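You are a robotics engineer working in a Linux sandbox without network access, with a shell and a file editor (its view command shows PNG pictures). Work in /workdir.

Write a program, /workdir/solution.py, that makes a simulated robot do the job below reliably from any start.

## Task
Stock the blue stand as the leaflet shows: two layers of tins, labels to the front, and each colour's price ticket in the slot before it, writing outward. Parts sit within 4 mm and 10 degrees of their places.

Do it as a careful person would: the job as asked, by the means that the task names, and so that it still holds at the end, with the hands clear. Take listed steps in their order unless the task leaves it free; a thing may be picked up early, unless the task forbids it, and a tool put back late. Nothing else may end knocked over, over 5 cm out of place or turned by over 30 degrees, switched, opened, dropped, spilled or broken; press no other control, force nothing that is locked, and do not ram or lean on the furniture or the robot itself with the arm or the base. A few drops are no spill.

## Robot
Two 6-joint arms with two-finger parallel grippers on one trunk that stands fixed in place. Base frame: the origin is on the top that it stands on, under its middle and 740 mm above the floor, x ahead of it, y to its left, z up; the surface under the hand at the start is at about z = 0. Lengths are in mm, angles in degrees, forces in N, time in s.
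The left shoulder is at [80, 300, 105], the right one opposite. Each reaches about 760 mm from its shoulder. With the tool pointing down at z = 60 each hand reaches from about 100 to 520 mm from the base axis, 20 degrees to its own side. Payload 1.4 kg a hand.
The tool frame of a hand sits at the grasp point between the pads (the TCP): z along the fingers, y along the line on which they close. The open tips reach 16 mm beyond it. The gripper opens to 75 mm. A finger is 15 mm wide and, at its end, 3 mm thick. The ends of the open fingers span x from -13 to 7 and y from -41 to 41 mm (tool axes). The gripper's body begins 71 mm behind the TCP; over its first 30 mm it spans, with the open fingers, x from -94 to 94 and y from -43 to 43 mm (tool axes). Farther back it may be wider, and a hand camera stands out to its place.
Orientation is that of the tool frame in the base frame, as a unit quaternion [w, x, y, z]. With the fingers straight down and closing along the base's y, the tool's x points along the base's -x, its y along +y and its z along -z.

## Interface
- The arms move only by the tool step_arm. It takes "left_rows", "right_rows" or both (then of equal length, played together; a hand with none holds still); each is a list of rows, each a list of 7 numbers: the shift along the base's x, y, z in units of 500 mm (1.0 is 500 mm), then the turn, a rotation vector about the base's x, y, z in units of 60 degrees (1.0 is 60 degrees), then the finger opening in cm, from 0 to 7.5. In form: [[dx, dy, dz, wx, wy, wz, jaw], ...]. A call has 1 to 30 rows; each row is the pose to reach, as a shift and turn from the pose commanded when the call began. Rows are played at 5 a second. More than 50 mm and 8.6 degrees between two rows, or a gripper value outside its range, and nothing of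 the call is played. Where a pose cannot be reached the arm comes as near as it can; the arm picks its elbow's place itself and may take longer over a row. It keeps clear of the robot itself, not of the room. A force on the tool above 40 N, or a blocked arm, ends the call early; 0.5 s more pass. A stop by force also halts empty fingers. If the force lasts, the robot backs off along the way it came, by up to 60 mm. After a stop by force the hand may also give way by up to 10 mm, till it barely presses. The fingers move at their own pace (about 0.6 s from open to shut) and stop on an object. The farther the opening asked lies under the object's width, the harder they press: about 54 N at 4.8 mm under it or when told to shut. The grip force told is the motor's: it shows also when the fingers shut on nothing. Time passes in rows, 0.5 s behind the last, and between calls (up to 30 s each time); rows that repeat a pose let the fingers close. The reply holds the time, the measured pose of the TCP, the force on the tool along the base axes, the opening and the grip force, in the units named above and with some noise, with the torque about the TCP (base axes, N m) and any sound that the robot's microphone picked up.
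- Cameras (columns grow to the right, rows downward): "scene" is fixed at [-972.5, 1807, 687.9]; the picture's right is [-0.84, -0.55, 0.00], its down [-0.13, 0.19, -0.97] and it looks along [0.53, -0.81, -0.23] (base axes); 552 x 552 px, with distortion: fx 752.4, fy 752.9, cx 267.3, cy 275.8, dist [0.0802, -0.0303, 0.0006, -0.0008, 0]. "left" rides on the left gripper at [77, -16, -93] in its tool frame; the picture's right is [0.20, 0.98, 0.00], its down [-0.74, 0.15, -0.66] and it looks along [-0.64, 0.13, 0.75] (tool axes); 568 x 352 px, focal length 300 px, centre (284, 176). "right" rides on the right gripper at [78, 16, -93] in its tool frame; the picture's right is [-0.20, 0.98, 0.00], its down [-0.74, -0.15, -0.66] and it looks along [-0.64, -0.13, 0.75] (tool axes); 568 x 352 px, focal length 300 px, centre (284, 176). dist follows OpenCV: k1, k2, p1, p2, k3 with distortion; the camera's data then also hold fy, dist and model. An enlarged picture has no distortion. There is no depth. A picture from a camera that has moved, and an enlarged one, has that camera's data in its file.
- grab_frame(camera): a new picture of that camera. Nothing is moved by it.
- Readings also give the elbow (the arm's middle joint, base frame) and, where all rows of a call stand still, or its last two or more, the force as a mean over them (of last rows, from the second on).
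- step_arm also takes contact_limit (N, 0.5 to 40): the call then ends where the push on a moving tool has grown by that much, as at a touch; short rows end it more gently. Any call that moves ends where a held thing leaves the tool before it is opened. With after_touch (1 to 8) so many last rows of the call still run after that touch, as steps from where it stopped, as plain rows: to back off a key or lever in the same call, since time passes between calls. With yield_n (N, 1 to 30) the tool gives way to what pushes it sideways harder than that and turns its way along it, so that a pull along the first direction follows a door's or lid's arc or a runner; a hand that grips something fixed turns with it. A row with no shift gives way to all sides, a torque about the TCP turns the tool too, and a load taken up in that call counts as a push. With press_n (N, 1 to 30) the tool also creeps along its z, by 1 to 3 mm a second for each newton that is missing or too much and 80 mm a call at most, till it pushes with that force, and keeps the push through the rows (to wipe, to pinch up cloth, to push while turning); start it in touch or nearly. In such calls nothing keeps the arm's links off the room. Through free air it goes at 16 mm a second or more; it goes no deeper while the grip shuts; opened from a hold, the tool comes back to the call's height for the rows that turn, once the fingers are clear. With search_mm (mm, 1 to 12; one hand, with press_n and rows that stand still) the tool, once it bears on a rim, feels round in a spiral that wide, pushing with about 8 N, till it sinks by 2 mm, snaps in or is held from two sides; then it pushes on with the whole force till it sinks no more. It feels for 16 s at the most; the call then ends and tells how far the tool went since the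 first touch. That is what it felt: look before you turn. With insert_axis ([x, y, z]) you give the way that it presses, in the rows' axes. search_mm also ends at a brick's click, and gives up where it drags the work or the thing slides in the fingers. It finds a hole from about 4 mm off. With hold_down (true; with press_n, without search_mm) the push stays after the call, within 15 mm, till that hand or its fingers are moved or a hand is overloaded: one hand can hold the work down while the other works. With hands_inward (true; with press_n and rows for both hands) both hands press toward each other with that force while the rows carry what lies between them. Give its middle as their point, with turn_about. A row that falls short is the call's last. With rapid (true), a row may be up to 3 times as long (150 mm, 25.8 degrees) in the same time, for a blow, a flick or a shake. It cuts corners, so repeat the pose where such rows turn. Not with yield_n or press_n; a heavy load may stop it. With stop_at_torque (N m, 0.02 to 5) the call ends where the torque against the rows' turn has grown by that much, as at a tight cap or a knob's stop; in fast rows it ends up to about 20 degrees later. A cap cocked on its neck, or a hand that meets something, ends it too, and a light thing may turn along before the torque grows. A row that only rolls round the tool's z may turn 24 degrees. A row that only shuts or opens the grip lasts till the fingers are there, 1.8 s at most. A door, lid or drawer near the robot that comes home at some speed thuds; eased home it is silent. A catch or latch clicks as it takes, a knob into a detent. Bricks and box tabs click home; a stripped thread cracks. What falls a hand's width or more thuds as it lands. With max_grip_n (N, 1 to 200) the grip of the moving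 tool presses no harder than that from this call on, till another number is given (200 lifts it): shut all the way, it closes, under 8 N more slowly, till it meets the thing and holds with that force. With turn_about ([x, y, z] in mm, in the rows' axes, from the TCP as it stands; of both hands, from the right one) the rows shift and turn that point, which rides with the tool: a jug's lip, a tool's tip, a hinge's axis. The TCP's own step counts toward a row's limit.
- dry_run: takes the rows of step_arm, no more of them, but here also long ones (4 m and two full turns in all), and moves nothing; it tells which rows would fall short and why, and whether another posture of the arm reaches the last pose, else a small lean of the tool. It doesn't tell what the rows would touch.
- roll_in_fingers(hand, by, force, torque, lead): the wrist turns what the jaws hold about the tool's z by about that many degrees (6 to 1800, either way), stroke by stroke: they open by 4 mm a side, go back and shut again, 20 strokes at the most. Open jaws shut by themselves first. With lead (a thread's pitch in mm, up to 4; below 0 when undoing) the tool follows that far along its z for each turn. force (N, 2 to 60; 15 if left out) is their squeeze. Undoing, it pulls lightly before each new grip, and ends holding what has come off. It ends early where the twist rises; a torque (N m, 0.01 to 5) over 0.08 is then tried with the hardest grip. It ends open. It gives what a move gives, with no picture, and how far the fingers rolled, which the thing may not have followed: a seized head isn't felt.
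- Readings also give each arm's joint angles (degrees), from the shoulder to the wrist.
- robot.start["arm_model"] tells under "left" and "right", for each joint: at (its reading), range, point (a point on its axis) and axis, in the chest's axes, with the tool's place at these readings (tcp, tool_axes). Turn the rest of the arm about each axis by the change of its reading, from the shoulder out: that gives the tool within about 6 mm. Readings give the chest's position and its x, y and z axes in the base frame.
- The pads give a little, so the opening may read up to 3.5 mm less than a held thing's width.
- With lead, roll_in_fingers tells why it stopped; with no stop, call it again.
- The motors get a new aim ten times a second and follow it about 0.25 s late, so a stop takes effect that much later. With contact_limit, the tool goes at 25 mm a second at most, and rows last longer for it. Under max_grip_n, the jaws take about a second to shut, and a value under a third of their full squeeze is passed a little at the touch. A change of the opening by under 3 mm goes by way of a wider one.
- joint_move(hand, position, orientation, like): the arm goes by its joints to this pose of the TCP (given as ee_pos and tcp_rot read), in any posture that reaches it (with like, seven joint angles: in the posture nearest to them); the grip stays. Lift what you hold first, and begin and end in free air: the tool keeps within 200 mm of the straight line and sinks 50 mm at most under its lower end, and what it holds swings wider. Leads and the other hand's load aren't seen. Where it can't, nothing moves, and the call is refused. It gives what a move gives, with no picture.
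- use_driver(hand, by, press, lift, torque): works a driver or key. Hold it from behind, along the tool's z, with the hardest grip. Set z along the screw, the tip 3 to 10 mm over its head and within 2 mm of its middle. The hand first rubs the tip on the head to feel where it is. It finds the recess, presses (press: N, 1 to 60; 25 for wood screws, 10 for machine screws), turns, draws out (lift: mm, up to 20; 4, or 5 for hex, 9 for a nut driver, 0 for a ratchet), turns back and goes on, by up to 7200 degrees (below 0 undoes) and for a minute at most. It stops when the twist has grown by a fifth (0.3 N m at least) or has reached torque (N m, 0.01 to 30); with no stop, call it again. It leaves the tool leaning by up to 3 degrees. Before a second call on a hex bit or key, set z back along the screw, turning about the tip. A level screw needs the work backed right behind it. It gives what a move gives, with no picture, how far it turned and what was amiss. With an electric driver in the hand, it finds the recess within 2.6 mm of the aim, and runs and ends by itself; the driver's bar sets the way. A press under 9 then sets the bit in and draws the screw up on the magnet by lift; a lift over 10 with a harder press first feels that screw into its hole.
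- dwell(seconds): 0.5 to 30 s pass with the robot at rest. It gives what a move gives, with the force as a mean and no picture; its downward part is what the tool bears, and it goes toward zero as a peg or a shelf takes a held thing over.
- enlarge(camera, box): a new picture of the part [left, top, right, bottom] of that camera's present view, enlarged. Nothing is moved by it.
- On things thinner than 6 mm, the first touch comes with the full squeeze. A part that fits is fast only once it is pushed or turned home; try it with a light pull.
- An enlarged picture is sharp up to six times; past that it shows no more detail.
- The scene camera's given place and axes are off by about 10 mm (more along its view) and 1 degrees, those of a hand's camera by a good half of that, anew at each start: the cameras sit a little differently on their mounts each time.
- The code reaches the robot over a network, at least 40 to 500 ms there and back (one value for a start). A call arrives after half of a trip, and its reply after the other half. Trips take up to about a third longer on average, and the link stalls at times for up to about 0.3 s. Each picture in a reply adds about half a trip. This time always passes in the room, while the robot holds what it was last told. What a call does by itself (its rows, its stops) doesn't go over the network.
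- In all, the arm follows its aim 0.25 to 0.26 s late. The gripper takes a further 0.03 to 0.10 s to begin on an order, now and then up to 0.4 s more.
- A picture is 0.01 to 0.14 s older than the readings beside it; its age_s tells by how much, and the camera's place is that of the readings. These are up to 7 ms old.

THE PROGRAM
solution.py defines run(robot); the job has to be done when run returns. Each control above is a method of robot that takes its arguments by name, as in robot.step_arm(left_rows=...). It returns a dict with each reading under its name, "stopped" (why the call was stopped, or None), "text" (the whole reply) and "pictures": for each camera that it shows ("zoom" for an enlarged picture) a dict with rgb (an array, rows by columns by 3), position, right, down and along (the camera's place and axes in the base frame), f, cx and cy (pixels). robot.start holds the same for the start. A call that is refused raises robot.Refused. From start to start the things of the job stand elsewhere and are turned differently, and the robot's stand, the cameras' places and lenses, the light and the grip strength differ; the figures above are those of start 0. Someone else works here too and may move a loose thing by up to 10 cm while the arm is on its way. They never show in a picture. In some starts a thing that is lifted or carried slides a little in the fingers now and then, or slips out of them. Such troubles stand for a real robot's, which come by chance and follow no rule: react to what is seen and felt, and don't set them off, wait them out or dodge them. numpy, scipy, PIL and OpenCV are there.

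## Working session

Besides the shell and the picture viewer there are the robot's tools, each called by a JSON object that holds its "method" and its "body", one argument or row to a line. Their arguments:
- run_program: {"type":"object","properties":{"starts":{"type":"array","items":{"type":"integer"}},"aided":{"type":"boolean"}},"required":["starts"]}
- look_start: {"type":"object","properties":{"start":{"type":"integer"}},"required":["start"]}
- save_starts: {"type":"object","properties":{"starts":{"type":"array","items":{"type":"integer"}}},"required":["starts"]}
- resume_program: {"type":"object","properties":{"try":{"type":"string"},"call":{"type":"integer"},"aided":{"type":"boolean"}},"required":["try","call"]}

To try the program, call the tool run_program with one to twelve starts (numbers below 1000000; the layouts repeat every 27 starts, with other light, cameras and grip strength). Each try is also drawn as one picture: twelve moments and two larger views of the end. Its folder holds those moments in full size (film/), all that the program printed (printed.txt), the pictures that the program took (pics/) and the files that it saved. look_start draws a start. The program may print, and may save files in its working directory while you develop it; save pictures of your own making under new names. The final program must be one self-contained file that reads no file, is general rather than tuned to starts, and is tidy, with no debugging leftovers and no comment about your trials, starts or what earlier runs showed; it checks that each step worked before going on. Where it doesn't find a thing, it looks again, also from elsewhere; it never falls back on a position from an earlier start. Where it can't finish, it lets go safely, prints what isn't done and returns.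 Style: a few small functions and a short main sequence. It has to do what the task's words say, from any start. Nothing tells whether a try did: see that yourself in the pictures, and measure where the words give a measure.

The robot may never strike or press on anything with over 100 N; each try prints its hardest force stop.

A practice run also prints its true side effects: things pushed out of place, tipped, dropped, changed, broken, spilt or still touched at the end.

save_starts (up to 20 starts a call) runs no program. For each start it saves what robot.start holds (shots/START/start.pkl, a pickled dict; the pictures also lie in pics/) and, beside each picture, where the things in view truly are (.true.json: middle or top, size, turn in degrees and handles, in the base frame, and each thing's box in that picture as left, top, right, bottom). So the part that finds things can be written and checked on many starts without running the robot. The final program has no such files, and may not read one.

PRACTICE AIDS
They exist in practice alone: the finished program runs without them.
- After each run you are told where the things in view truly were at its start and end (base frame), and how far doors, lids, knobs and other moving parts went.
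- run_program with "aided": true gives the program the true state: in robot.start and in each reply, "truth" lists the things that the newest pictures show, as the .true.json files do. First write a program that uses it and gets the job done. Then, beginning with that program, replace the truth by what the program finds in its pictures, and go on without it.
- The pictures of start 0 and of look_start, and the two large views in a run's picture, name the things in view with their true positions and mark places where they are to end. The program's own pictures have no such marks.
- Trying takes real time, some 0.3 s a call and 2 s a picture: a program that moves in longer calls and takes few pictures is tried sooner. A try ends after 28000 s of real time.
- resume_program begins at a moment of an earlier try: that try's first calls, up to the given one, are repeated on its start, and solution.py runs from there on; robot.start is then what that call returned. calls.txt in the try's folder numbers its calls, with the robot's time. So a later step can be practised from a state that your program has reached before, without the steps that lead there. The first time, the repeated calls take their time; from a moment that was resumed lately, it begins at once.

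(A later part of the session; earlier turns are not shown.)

View /workdir/dev/a.png

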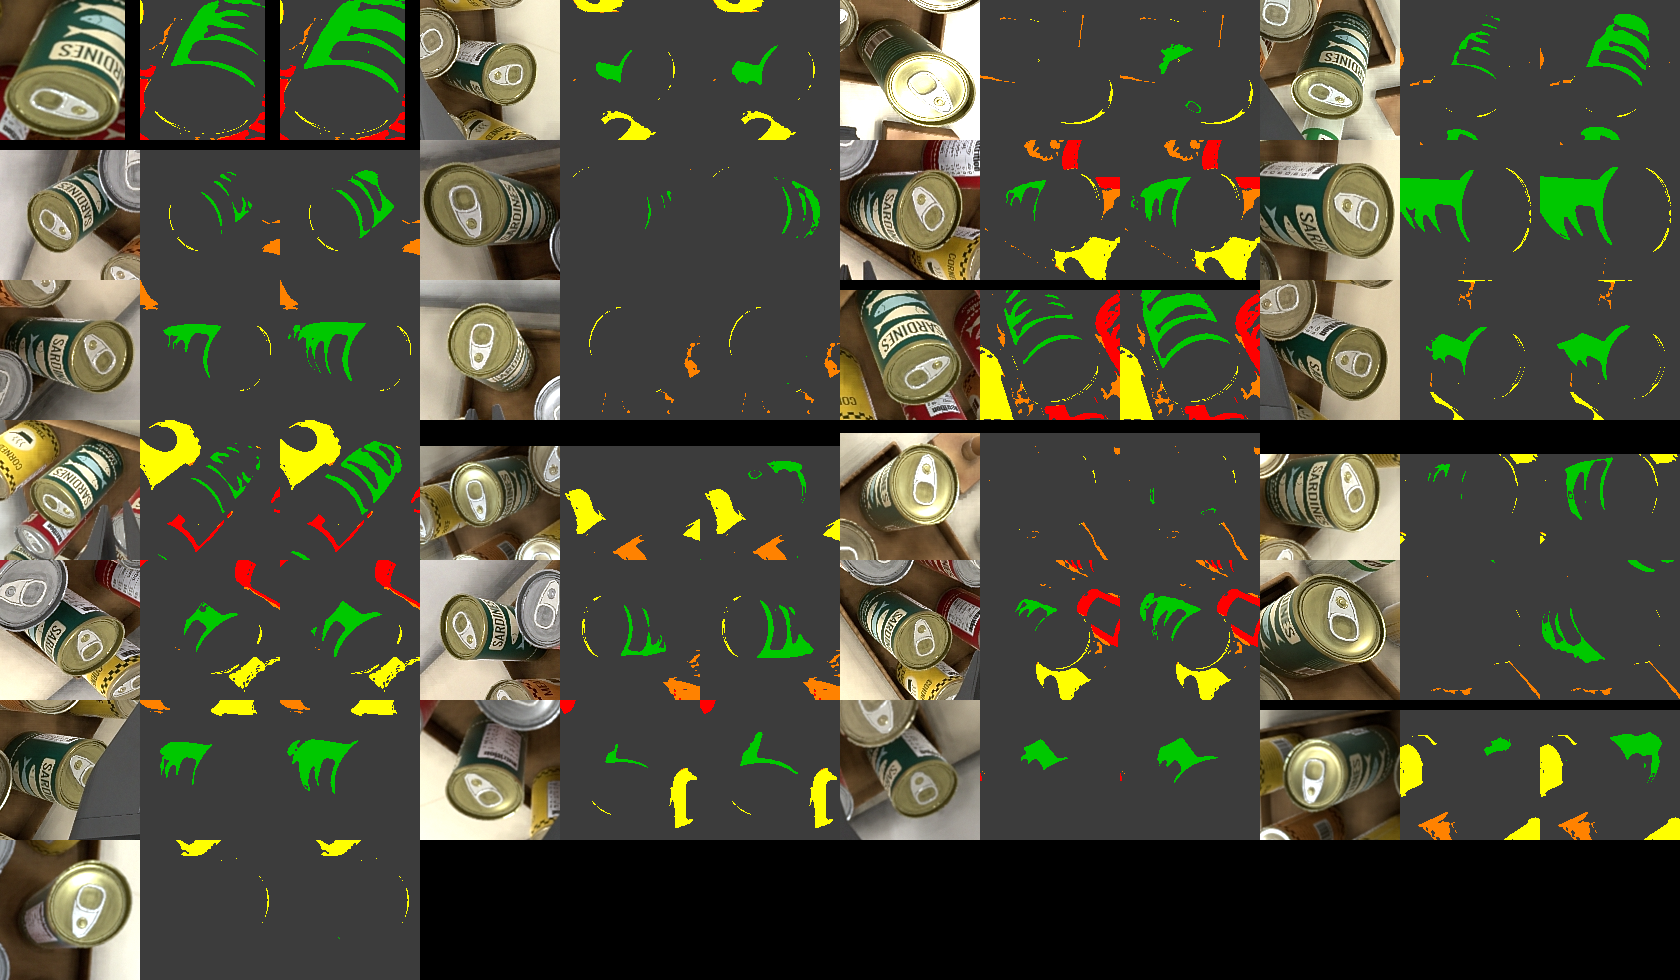

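```bash
cd /workdir; ls; ls dev src old; wc -l src/*.py; cat src/a_geom.py src/b_vision.py
```

```text
dev
old
pics
runs
shots
solution.py
src
start0
dev:
Cs.pkl
G.pkl
G2.pkl
a.png
all.txt
arm0.py
b.png
b_vision_old.py
ba.py
ba2.py
c.png
cal.py
chain.py
cols.pkl
e1.py
e2.py
e3.py
e4.py
e5.py
e6.py
ed.py
events.py
f1.py
f10.py
f2.py
f3.py
f4.py
f5.py
f6.py
f7.py
f8.py
f9.py
fake.py
fallen.pkl
foot.py
fr.py
g.pkl
hooks.py
joint.py
kin.py
lay.py
lib.py
lids.pkl
m0.png
m1.png
m2.png
m3.png
m4.png
mk.sh
mont.py
o1.txt
o2.txt
only_tickets.py
p1.py
p2.py
reach.py
reach2.py
refit.py
show.py
slips.py
t1.py
t2.py
t3.py
t4.py
t5.py
t6.py
t7.py
t8.py
t9.py
tex.pkl
tile.py
tinm.py
tinobs.pkl
tk.py
trace.py
truth.py
u1.py
u2.py
u3.py
u4.py
u5.py
u6.py
u7.py
u8.py
u9.py
util.py
v1.py
vis0.py
w1.py
w10.py
w2.py
w3.py
w4.py
w5.py
w6.py
w7.py
w8.py
w9.py
wrist.py

old:
src_014
src_017
src_019

src:
a_geom.py
b_vision.py
c_things.py
d_arm.py
e_plan.py
f_job.py
  100 src/a_geom.py
  241 src/b_vision.py
  341 src/c_things.py
  211 src/d_arm.py
  142 src/e_plan.py
  314 src/f_job.py
 1349 total
"""Stock the blue stand: two layers of tins, labels to the front, then the four price tickets."""
from contextlib import suppress

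import cv2
import numpy as np
from scipy.ndimage import gaussian_filter1d, maximum_filter
from scipy.signal import fftconvolve
from scipy.spatial import ConvexHull
from scipy.spatial.transform import Rotation

DEG, FAR = np.pi / 180, 2000
RNG = np.random.default_rng(0)


# ---------------------------------------------------------------- poses (4 x 4 matrices, also stacked)

def pose(rotation, position):
    T = np.zeros(np.broadcast_shapes(np.shape(rotation)[:-2], np.shape(position)[:-1]) + (4, 4))
    T[..., :3, :3], T[..., :3, 3], T[..., 3, 3] = rotation, position, 1
    return T


def shift(x=0, y=0, z=0):
    return pose(np.eye(3), np.stack(np.broadcast_arrays(x, y, z), -1))


def turn(axis, angle):
    i, j = (axis + 1) % 3, (axis + 2) % 3
    T = np.tile(np.eye(4), np.shape(angle) + (1, 1))
    T[..., i, i] = T[..., j, j] = np.cos(angle)
    T[..., j, i] = np.sin(angle)
    T[..., i, j] = -T[..., j, i]
    return T


def inv(T):
    back = np.swapaxes(T[..., :3, :3], -1, -2)
    return pose(back, -(back @ T[..., :3, 3:])[..., 0])


def apply(T, points):
    return np.asarray(points) @ np.swapaxes(T[..., :3, :3], -1, -2) + T[..., None, :3, 3]


def from_vector(v):
    """Pose from a shift and a rotation vector."""
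    v = np.array(v, float)
    return pose(Rotation.from_rotvec(v[..., 3:].reshape(-1, 3)).as_matrix().reshape(v.shape[:-1] + (3, 3)), v[..., :3])


def to_vector(T):
    rotation = Rotation.from_matrix(T[..., :3, :3].reshape(-1, 3, 3)).as_rotvec()
    return np.concatenate([T[..., :3, 3], rotation.reshape(T.shape[:-2] + (3,))], -1)


def norm(v):
    return np.linalg.norm(v, axis=-1)


def grid(*axes):
    return np.stack(np.meshgrid(*axes, indexing='ij'), -1).reshape(-1, len(axes)).astype(float)


# ---------------------------------------------------------------- kinematics

UPPER, FORE, WRIST, TCP = 264.0, 252.2, 74.0, shift(44, 0, 166.3)
CHAIN = [(shift(), 2), (shift(20), 1), (shift(z=UPPER), 1), (shift(z=FORE), 1), (shift(z=WRIST), 0), (shift(), 2)]
LIMITS = np.array([[-140, -80, 20, -74, -75, -118], [140, 110, 155, 101.7, 75, 118]]) * DEG


def links(base, q):
    """The frames of the six joints and, last, of the tool."""
    frames = [base]
    for i, (offset, axis) in enumerate(CHAIN):
        frames.append(frames[-1] @ offset @ turn(axis, q[..., i]))
    return frames[1:] + [frames[-1] @ TCP]


def joints(base, T):
    """Joint angles for a tool pose; out of reach, the elbow is straight."""
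    T = inv(base) @ T @ inv(TCP)
    swing = np.arctan2(T[..., 1, 3], T[..., 0, 3])
    T = turn(2, -swing) @ T
    pitch = np.arctan2(T[..., 0, 2], T[..., 2, 2]) % (2 * np.pi)
    out, up = T[..., 0, 3] - 20 - WRIST * np.sin(pitch), T[..., 2, 3] - WRIST * np.cos(pitch)
    elbow = np.arccos(np.clip((out ** 2 + up ** 2 - UPPER ** 2 - FORE ** 2) / (2 * UPPER * FORE), -1, 1))
    shoulder = np.arctan2(out, up) - np.arctan2(FORE * np.sin(elbow), UPPER + FORE * np.cos(elbow))
    return np.stack([swing, shoulder, elbow, pitch - shoulder - elbow, -np.arcsin(np.clip(T[..., 1, 2], -1, 1)),
                     np.arctan2(T[..., 1, 0], T[..., 1, 1])], -1)


def margin(q):
    """Degrees left to the nearest joint limit, or to where the wrist gets too near the base's axis."""
    out = 20 + np.sin(np.cumsum(q[..., 1:4], -1)) @ [UPPER, FORE, WRIST]
    return np.minimum(np.minimum(q - LIMITS[0], LIMITS[1] - q).min(-1) / DEG, (out - 40) / 5)


def grip(azimuth, tilt):
    """Fingers down, closing level; the camera looks toward azimuth and the fingers lean that way by tilt."""
    return turn(2, azimuth) @ turn(1, np.pi - tilt)


# ---------------------------------------------------------------- solids (convex, as rows of planes)

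def box(low, high):
    return grid(*zip(low, high))


def prism(profile, *ys):
    """The corners at both ends of a profile in x and z."""
    return np.array([[(x, y, z) for x, z in profile] for y in ys], float)


def hull(points):
    return np.unique(ConvexHull(np.reshape(points, (-1, 3))).equations.round(7), axis=0)


def block(low, high):
    return hull(box(low, high))


def placed(T, solids):
    return [solid @ inv(T) for solid in solids]


def distance(solids, points):
    """From each point to the nearest solid; a little short near corners."""
    flat = np.c_[points.reshape(-1, 3), np.ones(points.size // 3)].astype(np.float32)
    solids = [s.astype(np.float32) for s in solids]
    parts = [np.min([(s @ part.T).max(0) for s in solids], 0) for part in np.array_split(flat, len(flat) // 8000 + 1)]
    return np.concatenate(parts).reshape(points.shape[:-1])


def first_hit(solids, rays):
    """How far rays from the origin get, in multiples of their length."""
    nearest = np.full(rays.size // 3, np.inf)
    for s in solids:
        slope = s[:, :3] @ rays.reshape(-1, 3).T + 1e-12
        t = -s[:, 3:] / slope
        enter, leave = np.where(slope < 0, t, 0).max(0), np.where(slope > 0, t, np.inf).min(0)
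        nearest = np.where(enter < leave, np.minimum(enter, nearest), nearest)
    return nearest.reshape(rays.shape[:-1])


def segment(a, b, step):
    """Points along a line and the direction at each, as rows of six."""
    n = int(norm(b - a) / step) + (norm(b - a) > 2)
    return np.array([np.r_[a + (b - a) * (k + .5) / n, (b - a) / norm(b - a)] for k in range(n)]).reshape(-1, 6)


def outline(corners, step):
    return np.vstack([segment(a, b, step) for a, b in zip(corners, np.roll(corners, -1, 0))])


def wires(ends, step):
    """All edges of a prism."""
    return np.vstack([outline(end, step) for end in ends] + [segment(a, b, 1.3 * step) for a, b in zip(*ends)])


def tinted(edges, colour):
    """Edges with the colour weights of the step expected across them (zeros: any step)."""
    return np.c_[edges, np.broadcast_to(colour, (len(edges), 3))]


# ---------------------------------------------------------------- fitting models to pictures

def camera_pose(data):
    return pose(Rotation.from_matrix(np.transpose([data['right'], data['down'], data['along']])).as_matrix(), data['position'])


class Picture:
    """A hand camera's picture, white-balanced on the grey hand. M always is a model's pose in this camera's frame."""

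    def __init__(self, data, camera, hand):
        rgb, self.camera, self.hand = np.array(data['rgb'], np.float32), camera, hand
        self.f, self.centre, self.size = data['f'], np.array([data['cx'], data['cy']]) - .5, np.array(rgb.shape[1::-1])
        spots = grid(*(np.arange(4, n, 8) for n in self.size))
        rgb /= np.median(sample(rgb, spots[np.isfinite(first_hit(hand, self.rays(spots)))]), 0) + 3
        self.rgb = rgb * 170 / np.percentile(rgb[::4, ::4].mean(-1), 90)

    def pixels(self, points):
        return points[..., :2] / np.maximum(points[..., 2:], 1) * self.f + self.centre

    def rays(self, pixels):
        return np.concatenate([(pixels - self.centre) / self.f, np.ones_like(pixels[..., :1])], -1)

    def inside(self, pixels, rim=2):
        return ((pixels >= rim) & (pixels <= self.size - 1 - rim)).all(-1)

    def across(self, M, edges):
        """Where a model's edge points show, and the unit normals there."""
        at = self.pixels(apply(M, edges[:, :3]))
        along = self.pixels(apply(M, edges[:, :3] + .5 * edges[:, 3:6])) - at
        return at, along[:, ::-1] * [1, -1] / (norm(along)[:, None] + 1e-9)

    def unhidden(self, points, solids, rim=0):
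        """Which points (camera frame) show, with that many pixels to spare."""
        at = self.pixels(points)
        shown = self.inside(at) & (points[..., 2] > 20)
        around = at[shown] + rim * np.array([[[1, 0]], [[-1, 0]], [[0, 1]], [[0, -1]]])[:4 if rim else 1]
        shown[shown] = (first_hit(solids, self.rays(around)) > points[shown][:, 2]).all(0)
        return shown


def sample(image, pixels):
    flat = pixels.reshape(-1, pixels.shape[-2], 2).astype(np.float32)
    values = cv2.remap(image, flat, None, cv2.INTER_LINEAR, borderMode=cv2.BORDER_REPLICATE)
    return values.reshape(pixels.shape[:-1] + image.shape[2:])


def spread(*deviations):
    """Covariance of a pose from its deviations: three in mm, three in degrees."""
    return np.diag((np.array(deviations) * np.repeat([1, DEG], 3)) ** 2)


def blur_for(picture, M, covariance, points):
    """By how many pixels the points in view may be off."""
    probes = apply(M @ from_vector(RNG.multivariate_normal(np.zeros(6), covariance, 30)), points)
    seen = picture.inside(picture.pixels(probes.mean(0))) & (probes[..., 2].min(0) > 20)
    return np.median(norm(picture.pixels(probes).std(0))[seen]) if seen.any() else 0


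def search(score, covariance, blurs, count):
    """Cross-entropy search, from coarse to fine, for the move with the best score(moves, blur, mean)."""
    mean, scatter, weight = np.zeros(6), covariance, np.linalg.inv(covariance)
    for k, blur in enumerate(blurs):
        moves = RNG.multivariate_normal(mean, scatter, count if k else 5 * count)
        scores = score(moves, blur, mean) - .003 * (moves @ weight * moves).sum(1)
        best = moves[np.argsort(-scores)[:25]]
        mean, scatter = best.mean(0), 1.3 * np.cov(best.T) + .03 * scatter
    return mean


def strength(steps, weights):
    return np.where(weights.any(-1), (steps * weights).sum(-1), .6 * norm(steps))


def seek(picture, M, edges_at, covariance):
    """Bring a model's edges near to the steps in the picture."""
    def score(moves, blur, mean):
        edges = edges_at(M @ from_vector(mean))[::2]
        if len(edges) < 5:
            return np.zeros(len(moves))
        normal = picture.across(M @ from_vector(mean), edges)[1] * blur
        at, image = picture.pixels(apply(M @ from_vector(moves), edges[:, :3])), cv2.GaussianBlur(picture.rgb, (0, 0), blur)
        return np.tanh(strength(sample(image, at + normal) - sample(image, at - normal), edges[:, 6:]) / 30).mean(-1)
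    doubt = blur_for(picture, M, covariance, edges_at(M)[:, :3])
    return M @ from_vector(search(score, covariance, np.geomspace(np.clip(doubt / 2, 1.5, 7), 1.2, 7), 250))


def find_edges(picture, M, edges, reach):
    """Look along each edge's normal for its step."""
    at, normal = picture.across(M, edges)
    steps = np.arange(-reach - 3, reach + 3.1, .5)
    line = at[:, None] + steps[:, None] * normal[:, None]
    colours = sum(sample(picture.rgb, line + k * normal[:, None, ::-1] * [1, -1]) for k in (-.8, 0, .8)) / 3
    height = strength(2 * gaussian_filter1d(colours, 1.4, axis=1, order=1), edges[:, None, 6:])
    peak = (height > np.roll(height, 1, 1)) & (height >= np.roll(height, -1, 1)) & (height > 3)
    peak &= picture.inside(line, 1) & (abs(steps) <= reach)
    row, k = np.arange(len(at)), (peak * np.minimum(height, 20) * (1 - .5 * abs(steps) / reach)).argmax(1)
    a, b, c = (height[row, k + i] for i in (-1, 0, 1))
    offset = steps[k] + .25 * (a - c) / np.minimum(a - 2 * b + c, -1e-6)
    return peak[row, k], at + normal * offset[:, None], normal


def refine(picture, M, edges_at, prior, covariance, reaches):
    """Fit M to a model's edges. Gives the pose, what the picture tells of it, and which edges fit."""
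    weight = np.linalg.inv(covariance)
    for reach in reaches:
        edges = edges_at(M)
        if len(edges) < 10:
            return M, np.zeros((6, 6)), np.zeros(1, bool)
        found, target, normal = find_edges(picture, M, edges, reach)
        for _ in range(3):
            points = apply(M, edges[:, :3])
            error = ((target - picture.pixels(points)) * normal).sum(1)
            push = np.c_[normal, -(normal * points[:, :2]).sum(1) / points[:, 2]] * picture.f / points[:, 2:] @ M[:3, :3]
            J = np.c_[push, np.cross(edges[:, :3], push)]
            trust = found / (1 + (4 * error / reach) ** 2)
            information = J.T * trust @ J
            gradient = J.T @ (trust * error) - weight @ to_vector(inv(prior) @ M)
            M = M @ from_vector(np.linalg.solve(information + weight, gradient))
    return M, information, found & (abs(error) < .6 + .15 * picture.f / points[:, 2])


def silhouette(picture, M, solids, edges, colour):
    """Those edges that bound the solids in the picture, with the step expected there."""
    at, normal = picture.across(M, edges)
    hits = first_hit(placed(M, solids), picture.rays(at + np.array([1.5, -1.5, .1, -.1])[:, None, None] * normal))
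    depth, clear = apply(M, edges[:, :3])[:, 2], np.isinf(hits)
    keep = (clear[0] != clear[1]) & (clear[2] | clear[3]) & (abs(hits[:2].min(0) - depth) < .06 * depth)
    return tinted(edges, np.outer(np.where(clear[0], -1, 1), colour))[keep]


# ---------------------------------------------------------------- the stand: its frame is the world's
# The origin lies on the table under the middle of the row, x points to the back and y to the left.

FLOOR, RAIL_TOP, SLOT_X, WALL_Y, PITCH = 18, 21, -72.5, 224.3, 55.5
SLOT_YS = PITCH * np.array([3, 1, -1, -3])
BLUE, DARK = np.array([-1, 0, 1]), -np.ones(3) / 3
SIDE_WALL = ([(-59.6, 19), (-59.6, 41.2), (20.3, 49.4), (63, 49.4), (63, 19)],
             [(20.3, 49.4), (50.4, 84), (63, 84), (63, 49.4)])
BLUE_PARTS = [  # the ticket rail, two guide strips, the cap of the back, the side walls
    prism([(-80.8, 0), (-80.8, RAIL_TOP), (-63, RAIL_TOP), (-63, 20)], -240, 240),
    prism([(-37.8, 18.8), (-37.8, 22.4), (-33, 22.4), (-30.8, 19.5)], -WALL_Y, WALL_Y),
    prism([(38.2, 19), (38.2, 22.2), (33, 22.2), (30, 18.2)], -WALL_Y, WALL_Y),
    prism([(61, 85.9), (59.9, 87), (59.9, 97), (60.6, 97.8), (73.5, 97.8), (74.5, 97), (74.5, 86.5)], -239, 239),
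] + [prism(profile, s * WALL_Y, s * 239.8) for profile in SIDE_WALL for s in (1, -1)]
BLUE_SOLIDS = [hull(part) for part in BLUE_PARTS]
BLUE_EDGES = np.vstack([wires(part, 6) for part in BLUE_PARTS])
SLOT = np.array([(-2.5, -34.25, 0), (2.5, -34.25, 0), (2.5, 34.25, 0), (-2.5, 34.25, 0)]) + (SLOT_X, 0, RAIL_TOP)
SLOT_EDGES = tinted(np.vstack([segment(SLOT[i - 1], SLOT[i], 2 if i % 2 else 10) + (0, y, 0, 0, 0, 0)
                               for y in SLOT_YS for i in range(4)]), DARK)
STAND_PATCHES = np.vstack(  # points with a weight for being blue
    [np.c_[grid([x], np.linspace(-215, 215, 15), [z]), [w] * 15] for x, z, w in (
        (-78, 20, 2), (-66, 20, 1), (-50, 18, -2), (-35, 21, 1), (-18, 18, -1), (18, 18, -1), (35, 21, 1),
        (50, 18, -1), (68, 98, 2), (-95, 0, -2))]
    + [np.c_[grid(np.linspace(-55, 15, 6), [y, -y], [z]), [w] * 12] for y, z, w in (
        (234, 44, 4), (200, 18, -2), (265, 30, -2))])


def stand_edges(picture, M, blockers):
    slots = SLOT_EDGES[picture.unhidden(apply(M, SLOT_EDGES[:, :3] + [0, 0, 1]), placed(M, BLUE_SOLIDS[3:]))]
    edges = BLUE_EDGES[picture.inside(picture.pixels(apply(M, BLUE_EDGES[:, :3])))]
    edges = np.vstack([silhouette(picture, M, BLUE_SOLIDS, edges, BLUE), slots])
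    return edges[picture.unhidden(apply(M, edges[:, :3]), blockers, 4)]


def fit_stand(picture, covariance, blockers):
    """The stand's pose, from a camera pose that is about as far off as the covariance says."""
    M = prior = inv(picture.camera)
    doubt = blur_for(picture, M, covariance, STAND_PATCHES[:, :3])
    if doubt > 6:
        blueness = picture.rgb @ BLUE / (picture.rgb.sum(-1) + 60)
        blue = np.clip((blueness - np.percentile(blueness, 30) - .09) * 25, 0, 1).astype(np.float32)

        def score(moves, blur, mean):
            at = picture.pixels(apply(prior @ from_vector(moves), STAND_PATCHES[:, :3]))
            return sample(cv2.GaussianBlur(blue, (0, 0), blur), at) * picture.inside(at) @ STAND_PATCHES[:, 3] / 100
        M = M @ from_vector(search(score, covariance, np.geomspace(min(doubt / 3, 9), 1.2, 10), 800))
    return refine(picture, M, lambda M: stand_edges(picture, M, blockers), prior, covariance, (8, 5, 3, 2, 2))
```

```bash
cd /workdir; cat src/c_things.py
```

```text
# ---------------------------------------------------------------- tins and tickets (the front of each faces its -x)

COLOURS = 'green', 'red', 'yellow', 'orange'  # from left to right, as on the leaflet
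TIN_HALF, TIN_RADIUS, LABEL_RADIUS, LABEL_HALF, TRAY = 43.75, 26.5, 26.2, 40.1, 4
LEVELS = np.array([TRAY, FLOOR, FLOOR + 2 * TIN_HALF]) + TIN_HALF  # of a tin's middle: tray, first and second layer
AROUND = np.arange(0, 360, 5) * DEG
ADRIFT = spread(4, 4, 4, 4, 4, 6)  # how far off a fallen thing may be
PULL_TURNS, PULL_Z = np.array([-1.2, -.6, 0, .6]), 41.5  # of each kind's ring pull against its label
PULL_SIDE = [(13.7, 2), (12.4, 6), (9.3, 8.6), (4.4, 9.1), (-3, 8.7), (-10.5, 7.3), (-19.5, 3.9), (-21.4, 0)]
PULL = outline(np.array([(x, s * y, PULL_Z) for s in (1, -1) for x, y in PULL_SIDE[::s]]), 3)


def kinds(rgb, palette):
    """For each colour the kind that it belongs to, or -1. A palette has hues, their widths, least saturations and values."""
    hue, saturation, value = cv2.cvtColor(rgb.reshape(1, -1, 3), cv2.COLOR_RGB2HSV)[0].T
    off = abs((hue[:, None] - palette[0] + 180) % 360 - 180)
    _, width, pale, dark = np.array(palette)[:, off.argmin(1)]
    return np.where((off.min(1) < width) & (saturation > pale) & (value > dark), off.argmin(1), -1).reshape(rgb.shape[:-1])


def wall(azimuth, z, radius=LABEL_RADIUS):
    azimuth, z = np.broadcast_arrays(azimuth, z)
    return np.stack([-radius * np.cos(azimuth), -radius * np.sin(azimuth), z], -1)


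def ring(azimuths, z, radius=LABEL_RADIUS):
    return np.c_[wall(azimuths, z, radius), wall(azimuths + np.pi / 2, 0, 1)]


def seam(azimuth, zs):
    return np.c_[wall(azimuth, zs), np.tile([0, 0, 1], (len(zs), 1))]


def field(*corners):
    """The outline of a pale field on a label, from corners given by the way round the tin and the height."""
    round_, z, _, onward, up, _ = outline(np.c_[corners, np.zeros(len(corners))], 2.5).T
    azimuths = round_ / LABEL_RADIUS
    return np.c_[wall(azimuths, z), wall(azimuths + np.pi / 2, up, onward)]


def oblong(left, right, low, high):
    return field((left, high), (right, high), (right, low), (left, low))


TABLE, BARCODE, TITLE = (-70.7, -40, -18, 32), (41.9, 70, -18, 4.2), (-25.6, 25.6, 19.7, 34.7)
DISC = field(*np.c_[np.sin(AROUND[::2]), np.cos(AROUND[::2])] * 15.8 - (0, 4))
FIELDS = [np.vstack([oblong(*TABLE), oblong(*BARCODE), front]) for front in (oblong(*TITLE), DISC)]  # for two kinds each
PALE = [TABLE, BARCODE, TITLE, (-18, 18, -15, 15)], [TABLE, BARCODE, (-14, 14, -18, 10)]


def facing(points, eye):
    """The cosine at which points on a tin's wall are seen."""
    return ((eye - points) * points * [1, 1, 0]).sum(-1) / norm(eye - points) / LABEL_RADIUS


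def on_stand(T):
    return (abs(T[..., 0, 3]) < 60) & (abs(T[..., 1, 3]) < WALL_Y)


def yaw(T):
    return np.arctan2(T[1, 0], T[0, 0])


def grips(tilts, azimuths, ahead, up):
    """Tool poses in a thing's frame, by tilt and azimuth, with the TCP that far from the middle."""
    return turn(2, azimuths) @ (shift(ahead, 0, up) @ grip(0, np.array(tilts) * DEG))[:, None]


def blockers(picture, things, but=None):
    """What may hide something in the picture, in the camera's frame."""
    near = [t for t in things if t is not but and norm(t.pose[:3, 3] - picture.camera[:3, 3]) < 600]
    return picture.hand + placed(inv(picture.camera), [solid for thing in near for solid in thing.solids()])


class Thing:
    """A tin or a ticket, as it is or as it shall be."""

    def __init__(self, kind, T):
        self.kind, self.pose, self.tries = kind, T, 0

    def __str__(self):
        return '%s %s at y %d, z %d' % (COLOURS[self.kind], type(self).__name__.lower(), *self.pose[1:3, 3])

    @property
    def fallen(self):
        return not self.near(self.upright(), 8, self.ASKEW)

    def at_rest(self):
        return self.pose if self.fallen else self.upright()

    def solids(self):
        return placed(self.pose, [self.SOLID])

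    def like(self, other):
        return type(self) is type(other) and self.kind == other.kind

    def near(self, T, mm, degrees=180):
        off = to_vector(inv(T) @ self.pose)
        return norm(off[:2]) < mm and abs(off[2]) < max(mm, 4) and norm(off[3:]) <= degrees * DEG

    def sits(self, goal):
        """Whether it is at the goal; the more tries that has cost, the more of the tolerance may be used."""
        return self.like(goal) and self.near(goal.pose, *np.multiply(self.TOLERANCE, min(.62 + .03 * goal.tries, .92)))

    def fit(self, picture, prior, covariance, blockers, least=25):
        """Find the pose near the prior one. Gives the share of its edges that show, or 0 if it isn't there."""
        def edges_at(M):
            edges = self.edges(picture, M)
            return edges[picture.unhidden(apply(M, edges[:, :3]), blockers, 2)]
        M = inv(picture.camera) @ prior
        if len(edges_at(M)) < least:
            return 0
        M, _, good = refine(picture, seek(picture, M, edges_at, covariance), edges_at, M, covariance, (4, 3, 2))
        if good.sum() > least and good.mean() > .5:
            self.pose = picture.camera @ M
            return good.mean()
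        return 0


class Tin(Thing):
    SOLID = hull([wall(AROUND[::6], z, 27.5) for z in (-TIN_HALF, TIN_HALF)])
    SKIN, FOOT = wall(*grid(AROUND[::9], [-TIN_HALF, 0, TIN_HALF]).T, 27.5), shift(z=-TIN_HALF)
    SIDEWAYS = np.outer([1, -1], [50, 62, 76, 90, 104, 118, 130]).ravel()  # shallow grips: the tips stay above a tray's rim
    GRIPS = np.vstack([grips([-50, -30, -15, 0, 10, 20, 28, 36, 50], AROUND[::2], 0, TIN_HALF - 22),
                       grips(SIDEWAYS, AROUND[::2], -9 * np.sign(SIDEWAYS), (90 - abs(SIDEWAYS)) * .55)])
    GRIP_COSTS = np.r_[8, 2.5, 1.2, .6, .2, 0, .4, 1.2, 8, 9 + abs(abs(SIDEWAYS) - 90) / 40][:, None]
    COUNT, TURNS, WIDTH, OPENING, TOLERANCE, ASKEW = 4, 36, 53, 75, (4, 10), 7
    PALETTE = [150, 2, 46, 27], [30] * 4, [.25, .55, .62, .62], [20, 25, 45, 50]
    TINTS = np.array([(-1, .5, 0), (1, -.6, -.4), (.4, .6, -1), (1, -.5, -.5)])
    RESTING, HELD = spread(3, 3, 1, .5, .5, 4), spread(2, 2, 3, 2, 2, 3)  # how far off it may be
    AREA, SLANT = grid(np.arange(-170, 200, 40), np.outer([1, -1], np.arange(270, 490, 40)).ravel(), [91]), (0, 0, .55)

    def upright(self):
        """The nearest pose in which it stands as usual."""
        x, y, z = self.pose[:3, 3]
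        return shift(x, y, LEVELS[1 + (z > 100)] if on_stand(self.pose) else LEVELS[0]) @ turn(2, yaw(self.pose))

    def way_out(self, T, solids):
        """Shifts that lead from resting at T into free air: on the stand forward first, and off a lone neighbour."""
        if not on_stand(T) or T[2, 2] < .99:
            return np.array([(0, 0, 6), (0, 0, 35), (0, 0, 70), (0, 0, 105)])
        left, right = distance(solids, T[:3, 3] + [(0, 38, -30), (0, -38, -30)]) < 0
        aside = 10 * (int(right) - int(left))
        if T[2, 3] < 100:
            return np.array([(0, 0, 6), (-22, aside, 9), (-22, aside, 55), (-22, aside, 102)])
        return np.array([(0, 0, 5), (-22, aside, 9), (-48, aside, 14), (-72, aside, 25)])

    def edges(self, picture, M):
        eye, tint = inv(M)[:3, 3], self.TINTS[self.kind]
        rims = [ring(AROUND, s * (TIN_HALF - .55), TIN_RADIUS) for s in (1, -1)]
        plain = [rim[(facing(rim[:, :3], eye) < 0) == (s * eye[2] > TIN_HALF)] for rim, s in zip(rims, (1, -1))]
        if norm(eye[:2]) > .3 * norm(eye):
            middle, half = np.arctan2(-eye[1], -eye[0]), np.arccos(LABEL_RADIUS / norm(eye[:2]))
            plain += [seam(middle + s * half, np.arange(-38, 39, 3)) for s in (1, -1)]
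        label = tinted(np.vstack([ring(AROUND, -LABEL_HALF), ring(AROUND, LABEL_HALF) * [1, 1, 1, -1, -1, -1],
                                  FIELDS[self.kind // 2]]), tint)
        pull = (PULL.reshape(-1, 3) @ turn(2, PULL_TURNS[self.kind])[:3, :3].T).reshape(-1, 6)
        over_rim = pull[:, :3] + (eye - pull[:, :3]) * (TIN_HALF - PULL_Z) / max(eye[2] - PULL_Z, .1)
        return np.vstack([tinted(np.vstack(plain), 0), label[facing(label[:, :3], eye) > .25],
                          tinted(pull[norm(over_rim[:, :2]) < 24], (0, .3, .7))])

    def gripped(self, hold):
        """The pads bring the tin to their middle."""
        return hold @ shift(y=inv(hold)[1, 3])

    def read(self, picture, blockers):
        """The tin that stands here: its kind from the label's colour, its turn from the ring pull. None if unclear."""
        M = inv(picture.camera) @ self.pose
        points = wall(*grid(AROUND, np.arange(0, 39, 4)).T)
        points = apply(M, points[facing(points, inv(M)[:3, 3]) > .25])
        points = points[picture.unhidden(points, blockers, 2)]
        if len(points) < 30 or picture.unhidden(apply(M, PULL[:, :3]), blockers).mean() < .85:
            return None
        votes = np.bincount(kinds(sample(picture.rgb, picture.pixels(points)), self.PALETTE) + 1, minlength=5)[1:]
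        match = match_pull(picture, M)
        if votes.max() < max(.15 * len(points), .75 * votes.sum()) or match.max() < .35:
            return None
        tin = Tin(votes.argmax(), self.pose @ turn(2, AROUND[match.argmax()] - PULL_TURNS[votes.argmax()]))
        return tin if tin.fit(picture, tin.pose, spread(2, 2, 2, .4, .4, 3), blockers) else None


def find_lids(picture, z):
    """Where round lids show at this height: a ring filter on the picture's plan view."""
    camera, ahead = picture.camera[:3, 3], picture.camera[:3, 2]
    if camera[2] < z + 40:
        return []
    corner = camera[:2] + ahead[:2] * min((camera[2] - z) / max(-ahead[2], .1), 250) - 240
    points = apply(inv(picture.camera), grid(corner[0] + np.arange(480), corner[1] + np.arange(480), [z])).reshape(480, 480, 3)
    coarse = points[2::4, 2::4]
    shown = np.kron(picture.unhidden(coarse, picture.hand) & (norm(coarse) < min(2.4 * (camera[2] - z), 450)), np.ones((4, 4)))
    down, right = np.gradient(cv2.GaussianBlur(np.log(sample(picture.rgb, picture.pixels(points)) + 25), (0, 0), .7), axis=(0, 1))
    grain = ((down + 1j * right) ** 2).sum(-1)
    offsets = np.arange(-29, 30)[:, None] + 1j * np.arange(-29, 30)
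    hoop = np.clip(2.2 - abs(abs(offsets) - 26), 0, 1)
    cover = fftconvolve(shown, hoop, 'same') / hoop.sum()
    score = fftconvolve(grain / (abs(grain) + .004) * shown, hoop * np.exp(-2j * np.angle(offsets)), 'same').real
    score *= (cover > .7) / np.maximum(cover, .7) / hoop.sum()
    return [shift(*(corner + at), z - TIN_HALF) for at in np.argwhere((score == maximum_filter(score, 41)) & (score > .4))]


def detail(image):
    return cv2.GaussianBlur(image, (0, 0), 1) - cv2.GaussianBlur(image, (0, 0), 5)


def match_pull(picture, M):
    """How well the lid matches a ring pull turned by each of the angles AROUND."""
    drawn = np.zeros((91, 91), np.float32)
    cv2.fillPoly(drawn, [np.rint(45 + 2 * PULL[:, 1::-1]).astype(np.int32)], 1)
    cv2.circle(drawn, (45, 54), 13, 0, -1)
    cv2.circle(drawn, (45, 21), 6, 0, -1)
    span = np.arange(-26.5, 27, .5)
    lid = sample(picture.rgb[..., 2], picture.pixels(apply(M, grid(span, span, [PULL_Z]))).reshape(len(span), len(span), 2))
    lid, drawn = np.tanh(8 * detail(np.log(lid + 20))), detail(drawn)
    turned = [cv2.warpAffine(drawn, cv2.getRotationMatrix2D((45, 45), angle / DEG, 1), (91, 91)) for angle in AROUND]
    return np.array([cv2.matchTemplate(lid, one, cv2.TM_CCORR).max() for one in turned]) / abs(drawn).sum()


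FRONT = wall(*grid(np.arange(-60, 61, 10) * DEG, np.linspace(-38, 38, 20)).T)  # of a label, and points just beside it
BESIDE = np.vstack([grid([-3], [-29, 29], np.linspace(-36, 36, 9)), wall(*grid(np.arange(-60, 61, 15) * DEG, [-43, 43]).T)])
FLIPS = turn(0, np.array([[0], [np.pi]])) @ turn(2, AROUND)


def label_weights(kind):
    """For each of the FLIPS, weights for the label's colour at FRONT and BESIDE."""
    x, y, z = np.moveaxis(apply(inv(FLIPS), FRONT), -1, 0)
    round_ = np.arctan2(-y, -x) * LABEL_RADIUS
    pale = np.any([(left < round_) & (round_ < right) & (low < z) & (z < high) for left, right, low, high in PALE[kind // 2]], 0)
    return np.dstack([(1 - 1.8 * pale) / len(FRONT), np.full(pale.shape[:2] + (len(BESIDE),), -.7 / len(BESIDE))])


def height(axes):
    """Of a tin's middle above its lowest point."""
    return TIN_RADIUS * norm(axes[..., :2]) + TIN_HALF * abs(axes[..., 2])


def tumbled(picture, pixels):
    """Random poses of a tin that covers these pixels, with its front to the camera."""
    eye, rays, count = picture.camera[:3, 3], picture.rays(pixels) @ picture.camera[:3, :3].T, len(pixels)
    axes = RNG.normal(size=(count, 3)) * np.c_[np.ones((count, 2)), RNG.choice([0, 0, 1, 10], count)]
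    axes /= norm(axes)[:, None]
    z = RNG.choice([TRAY, TRAY, FLOOR, 100], count) + height(axes)
    middles = np.c_[eye[:2] + rays[:, :2] * ((z + 15 - eye[2]) / rays[:, 2].clip(max=-.01))[:, None] + RNG.normal(0, 17, (count, 2)), z]
    sides = np.cross(axes, middles - eye)
    sides /= norm(sides)[:, None]
    return pose(np.stack([np.cross(sides, axes), sides, axes], -1), middles)[(norm(middles - eye) < 400) & (abs(middles[:, 1]) < 530)]


def depth_map(picture, things):
    """How far away the hand and the things are at each pixel."""
    cells = grid(*(np.arange(1.5, n, 4) for n in picture.size)).reshape(*picture.size // 4, 2)
    return np.float32(np.kron(first_hit(blockers(picture, things), picture.rays(cells)).T.clip(max=FAR), np.ones((4, 4))))


def find_fallen(picture, kind, things):
    """A tin in any posture, where its colour shows and nothing known accounts for that; and whether it is beyond doubt."""
    coloured, depths = kinds(cv2.GaussianBlur(picture.rgb, (0, 0), 1), Tin.PALETTE) == kind, depth_map(picture, things)
    evidence = np.float32((coloured - .3) * (depth_map(picture, [t for t in things if t.kind == kind]) == FAR))
    pixels, weights = np.argwhere(cv2.blur(evidence, (5, 5)) > .5)[:, ::-1], label_weights(kind)
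    poses = tumbled(picture, RNG.choice(pixels, 8000) * 1.) if len(pixels) > 100 else []
    if not len(poses):
        return None, False

    def cover(T, blur, weights):
        points, eye = apply(inv(picture.camera) @ T, np.vstack([FRONT, BESIDE])), (inv(T) @ picture.camera)[:, :3, 3]
        at, sunk = picture.pixels(points), np.where(on_stand(T), FLOOR, 2) + height(T[:, :3, 2]) - T[:, 2, 3]
        shown = picture.inside(at) & (sample(depths, at) > points[..., 2])
        match = weights @ (sample(cv2.GaussianBlur(evidence, (0, 0), blur), at) * shown).T
        return match * np.sqrt(-eye[:, 0].clip(max=0) / norm(eye)) - .02 * sunk.clip(0)

    first, options = poses[cover(poses, 3, np.vstack(weights[:, ::3])).max(0).argmax()], []
    for flips, pattern in zip(FLIPS, weights):
        T = first @ from_vector(search(lambda moves, blur, _: cover(first @ from_vector(moves), blur, pattern).max(0),
                                       spread(12, 8, 10, 14, 14, 3), np.geomspace(4, 1.2, 9), 200))
        match = cover(T[None], 1.2, pattern)
        tin = Tin(kind, T @ flips[match.argmax()])
        options.append((tin.fit(picture, tin.pose, ADRIFT, blockers(picture, things), 90), match.max(), tin))
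    share, match, tin = max(options, key=lambda option: (option[0] + .1) * option[1])
    return tin if match > .22 else None, share > .72


class Ticket(Thing):
    CORNERS = prism([(-1.5, -23), (1.5, -23), (1.5, 23), (-1.5, 23)], -33, 33)
    SOLID, EDGES = hull(CORNERS), wires(CORNERS, 1.2)
    SKIN, FOOT = grid([0], [-33, 0, 33], [-23, 0, 23]), shift(z=-23)
    TILTS = np.r_[-40:0:10, 0:50:5]
    GRIPS = np.vstack(shift(y=np.array([0, -23, 23])[:, None, None]) @ grips(TILTS, np.array([-90, 90]) * DEG, 0, 15) @ shift(z=-10))
    GRIP_COSTS = np.add.outer([0, 1, 1], ((TILTS - 10) / 22) ** 2).reshape(-1, 1)
    COUNT, TURNS, WIDTH, OPENING, TOLERANCE, ASKEW = 1, 1, 3, 18, (8, 22), 30  # in its slot, it is free to lean
    PALETTE = [172, -2, 48, 29], [20, 14, 10, 9], [.25, .45, .55, .62], [35, 45, 60, 90]
    TINTS = np.array([(-.75, 1.1, -.35), (1, -.6, -.4), (.4, .6, -1), (1, -.5, -.5)])
    RESTING, HELD = spread(2, 2.5, 1, 1, 3, 2), spread(1, 2, 2, 3, 1, 1)
    AREA, SLANT = grid(np.arange(-230, -80, 35), np.arange(-210, 211, 35), [45]), (.4, 0, .45)
    LEVEL, LEAN = 29, -5 * DEG  # it goes into a slot leaning forward, which keeps the hand off the tins

    def upright(self):
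        x, y, _ = apply(self.pose, [(0, 0, -15)])[0]
        z, lean = (self.LEVEL + 2, self.LEAN) if abs(x - SLOT_X) < 8 else (self.LEVEL, 0)
        return shift(x, y, z - 15) @ turn(1, lean) @ turn(2, yaw(self.pose)) @ shift(z=15)

    def way_out(self, T, solids):
        across = np.clip(-100 - T[0, 3], -25, 45)
        return np.array([(5 * T[0, 2], 0, 17), (5 * T[0, 2], 0, 21), (.3 * across, 0, 60), (across, 0, 105)])

    def edges(self, picture, M):
        edges = self.EDGES[apply(picture.camera @ M, self.EDGES[:, :3])[:, 2] > RAIL_TOP + 3]
        return silhouette(picture, M, [self.SOLID], edges, self.TINTS[self.kind])

    def gripped(self, hold):
        """The pads lay the ticket flat between them."""
        across = np.sign(hold[0, 1]) * np.eye(3)[0]
        down = hold[:3, 2] * [0, 1, 1] / norm(hold[1:3, 2])
        return pose(np.c_[np.cross(across, down), across, down], hold[:3, 3] * [0, 1, 1])

    def read(self, picture, blockers):
        """This ticket, fitted and with its written face as its front. None if unclear."""
        if not self.fit(picture, self.pose, spread(6, 6, .7, .5, 1.5, 25), blockers, 50):
            return None
        M = inv(picture.camera) @ self.pose
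        eye, face = inv(M)[:3, 3], apply(M, grid([0], np.arange(-26, 27), np.arange(-2, 18)))
        colours = sample(picture.rgb, picture.pixels(face))
        ink = np.log(colours.sum(1) + 20).std()
        if (abs(eye[0]) < .3 * norm(eye) or not picture.unhidden(face, blockers, 3).all() or .11 < ink < .16
                or (kinds(colours, self.PALETTE) == self.kind).mean() < .4):
            return None
        return Ticket(self.kind, self.pose @ turn(2, np.pi * ((eye[0] > 0) == (ink > .14))))


def find_tickets(picture):
    """A ticket for each patch of a ticket's colour, not yet checked."""
    colours, found = kinds(cv2.GaussianBlur(picture.rgb, (0, 0), 1), Ticket.PALETTE), []
    for kind in range(4):
        mask = cv2.morphologyEx(np.uint8(colours == kind), cv2.MORPH_OPEN, np.ones((3, 3)))
        _, _, sizes, middles = cv2.connectedComponentsWithStats(cv2.morphologyEx(mask, cv2.MORPH_CLOSE, np.ones((5, 5))))
        for area, ray in zip(sizes[1:, 4], picture.rays(middles[1:]) @ picture.camera[:3, :3].T):
            depth = (picture.camera[2, 3] - Ticket.LEVEL - 8) / max(-ray[2], .01)
            x, y, _ = picture.camera[:3, 3] + depth * ray
            if -330 < x < SLOT_X + 15 and abs(y) < 310 and depth < 380 and 200 < area * (depth / picture.f) ** 2 < 4000:
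                found.append(Ticket(kind, shift(x, y, Ticket.LEVEL)))
    return found
```

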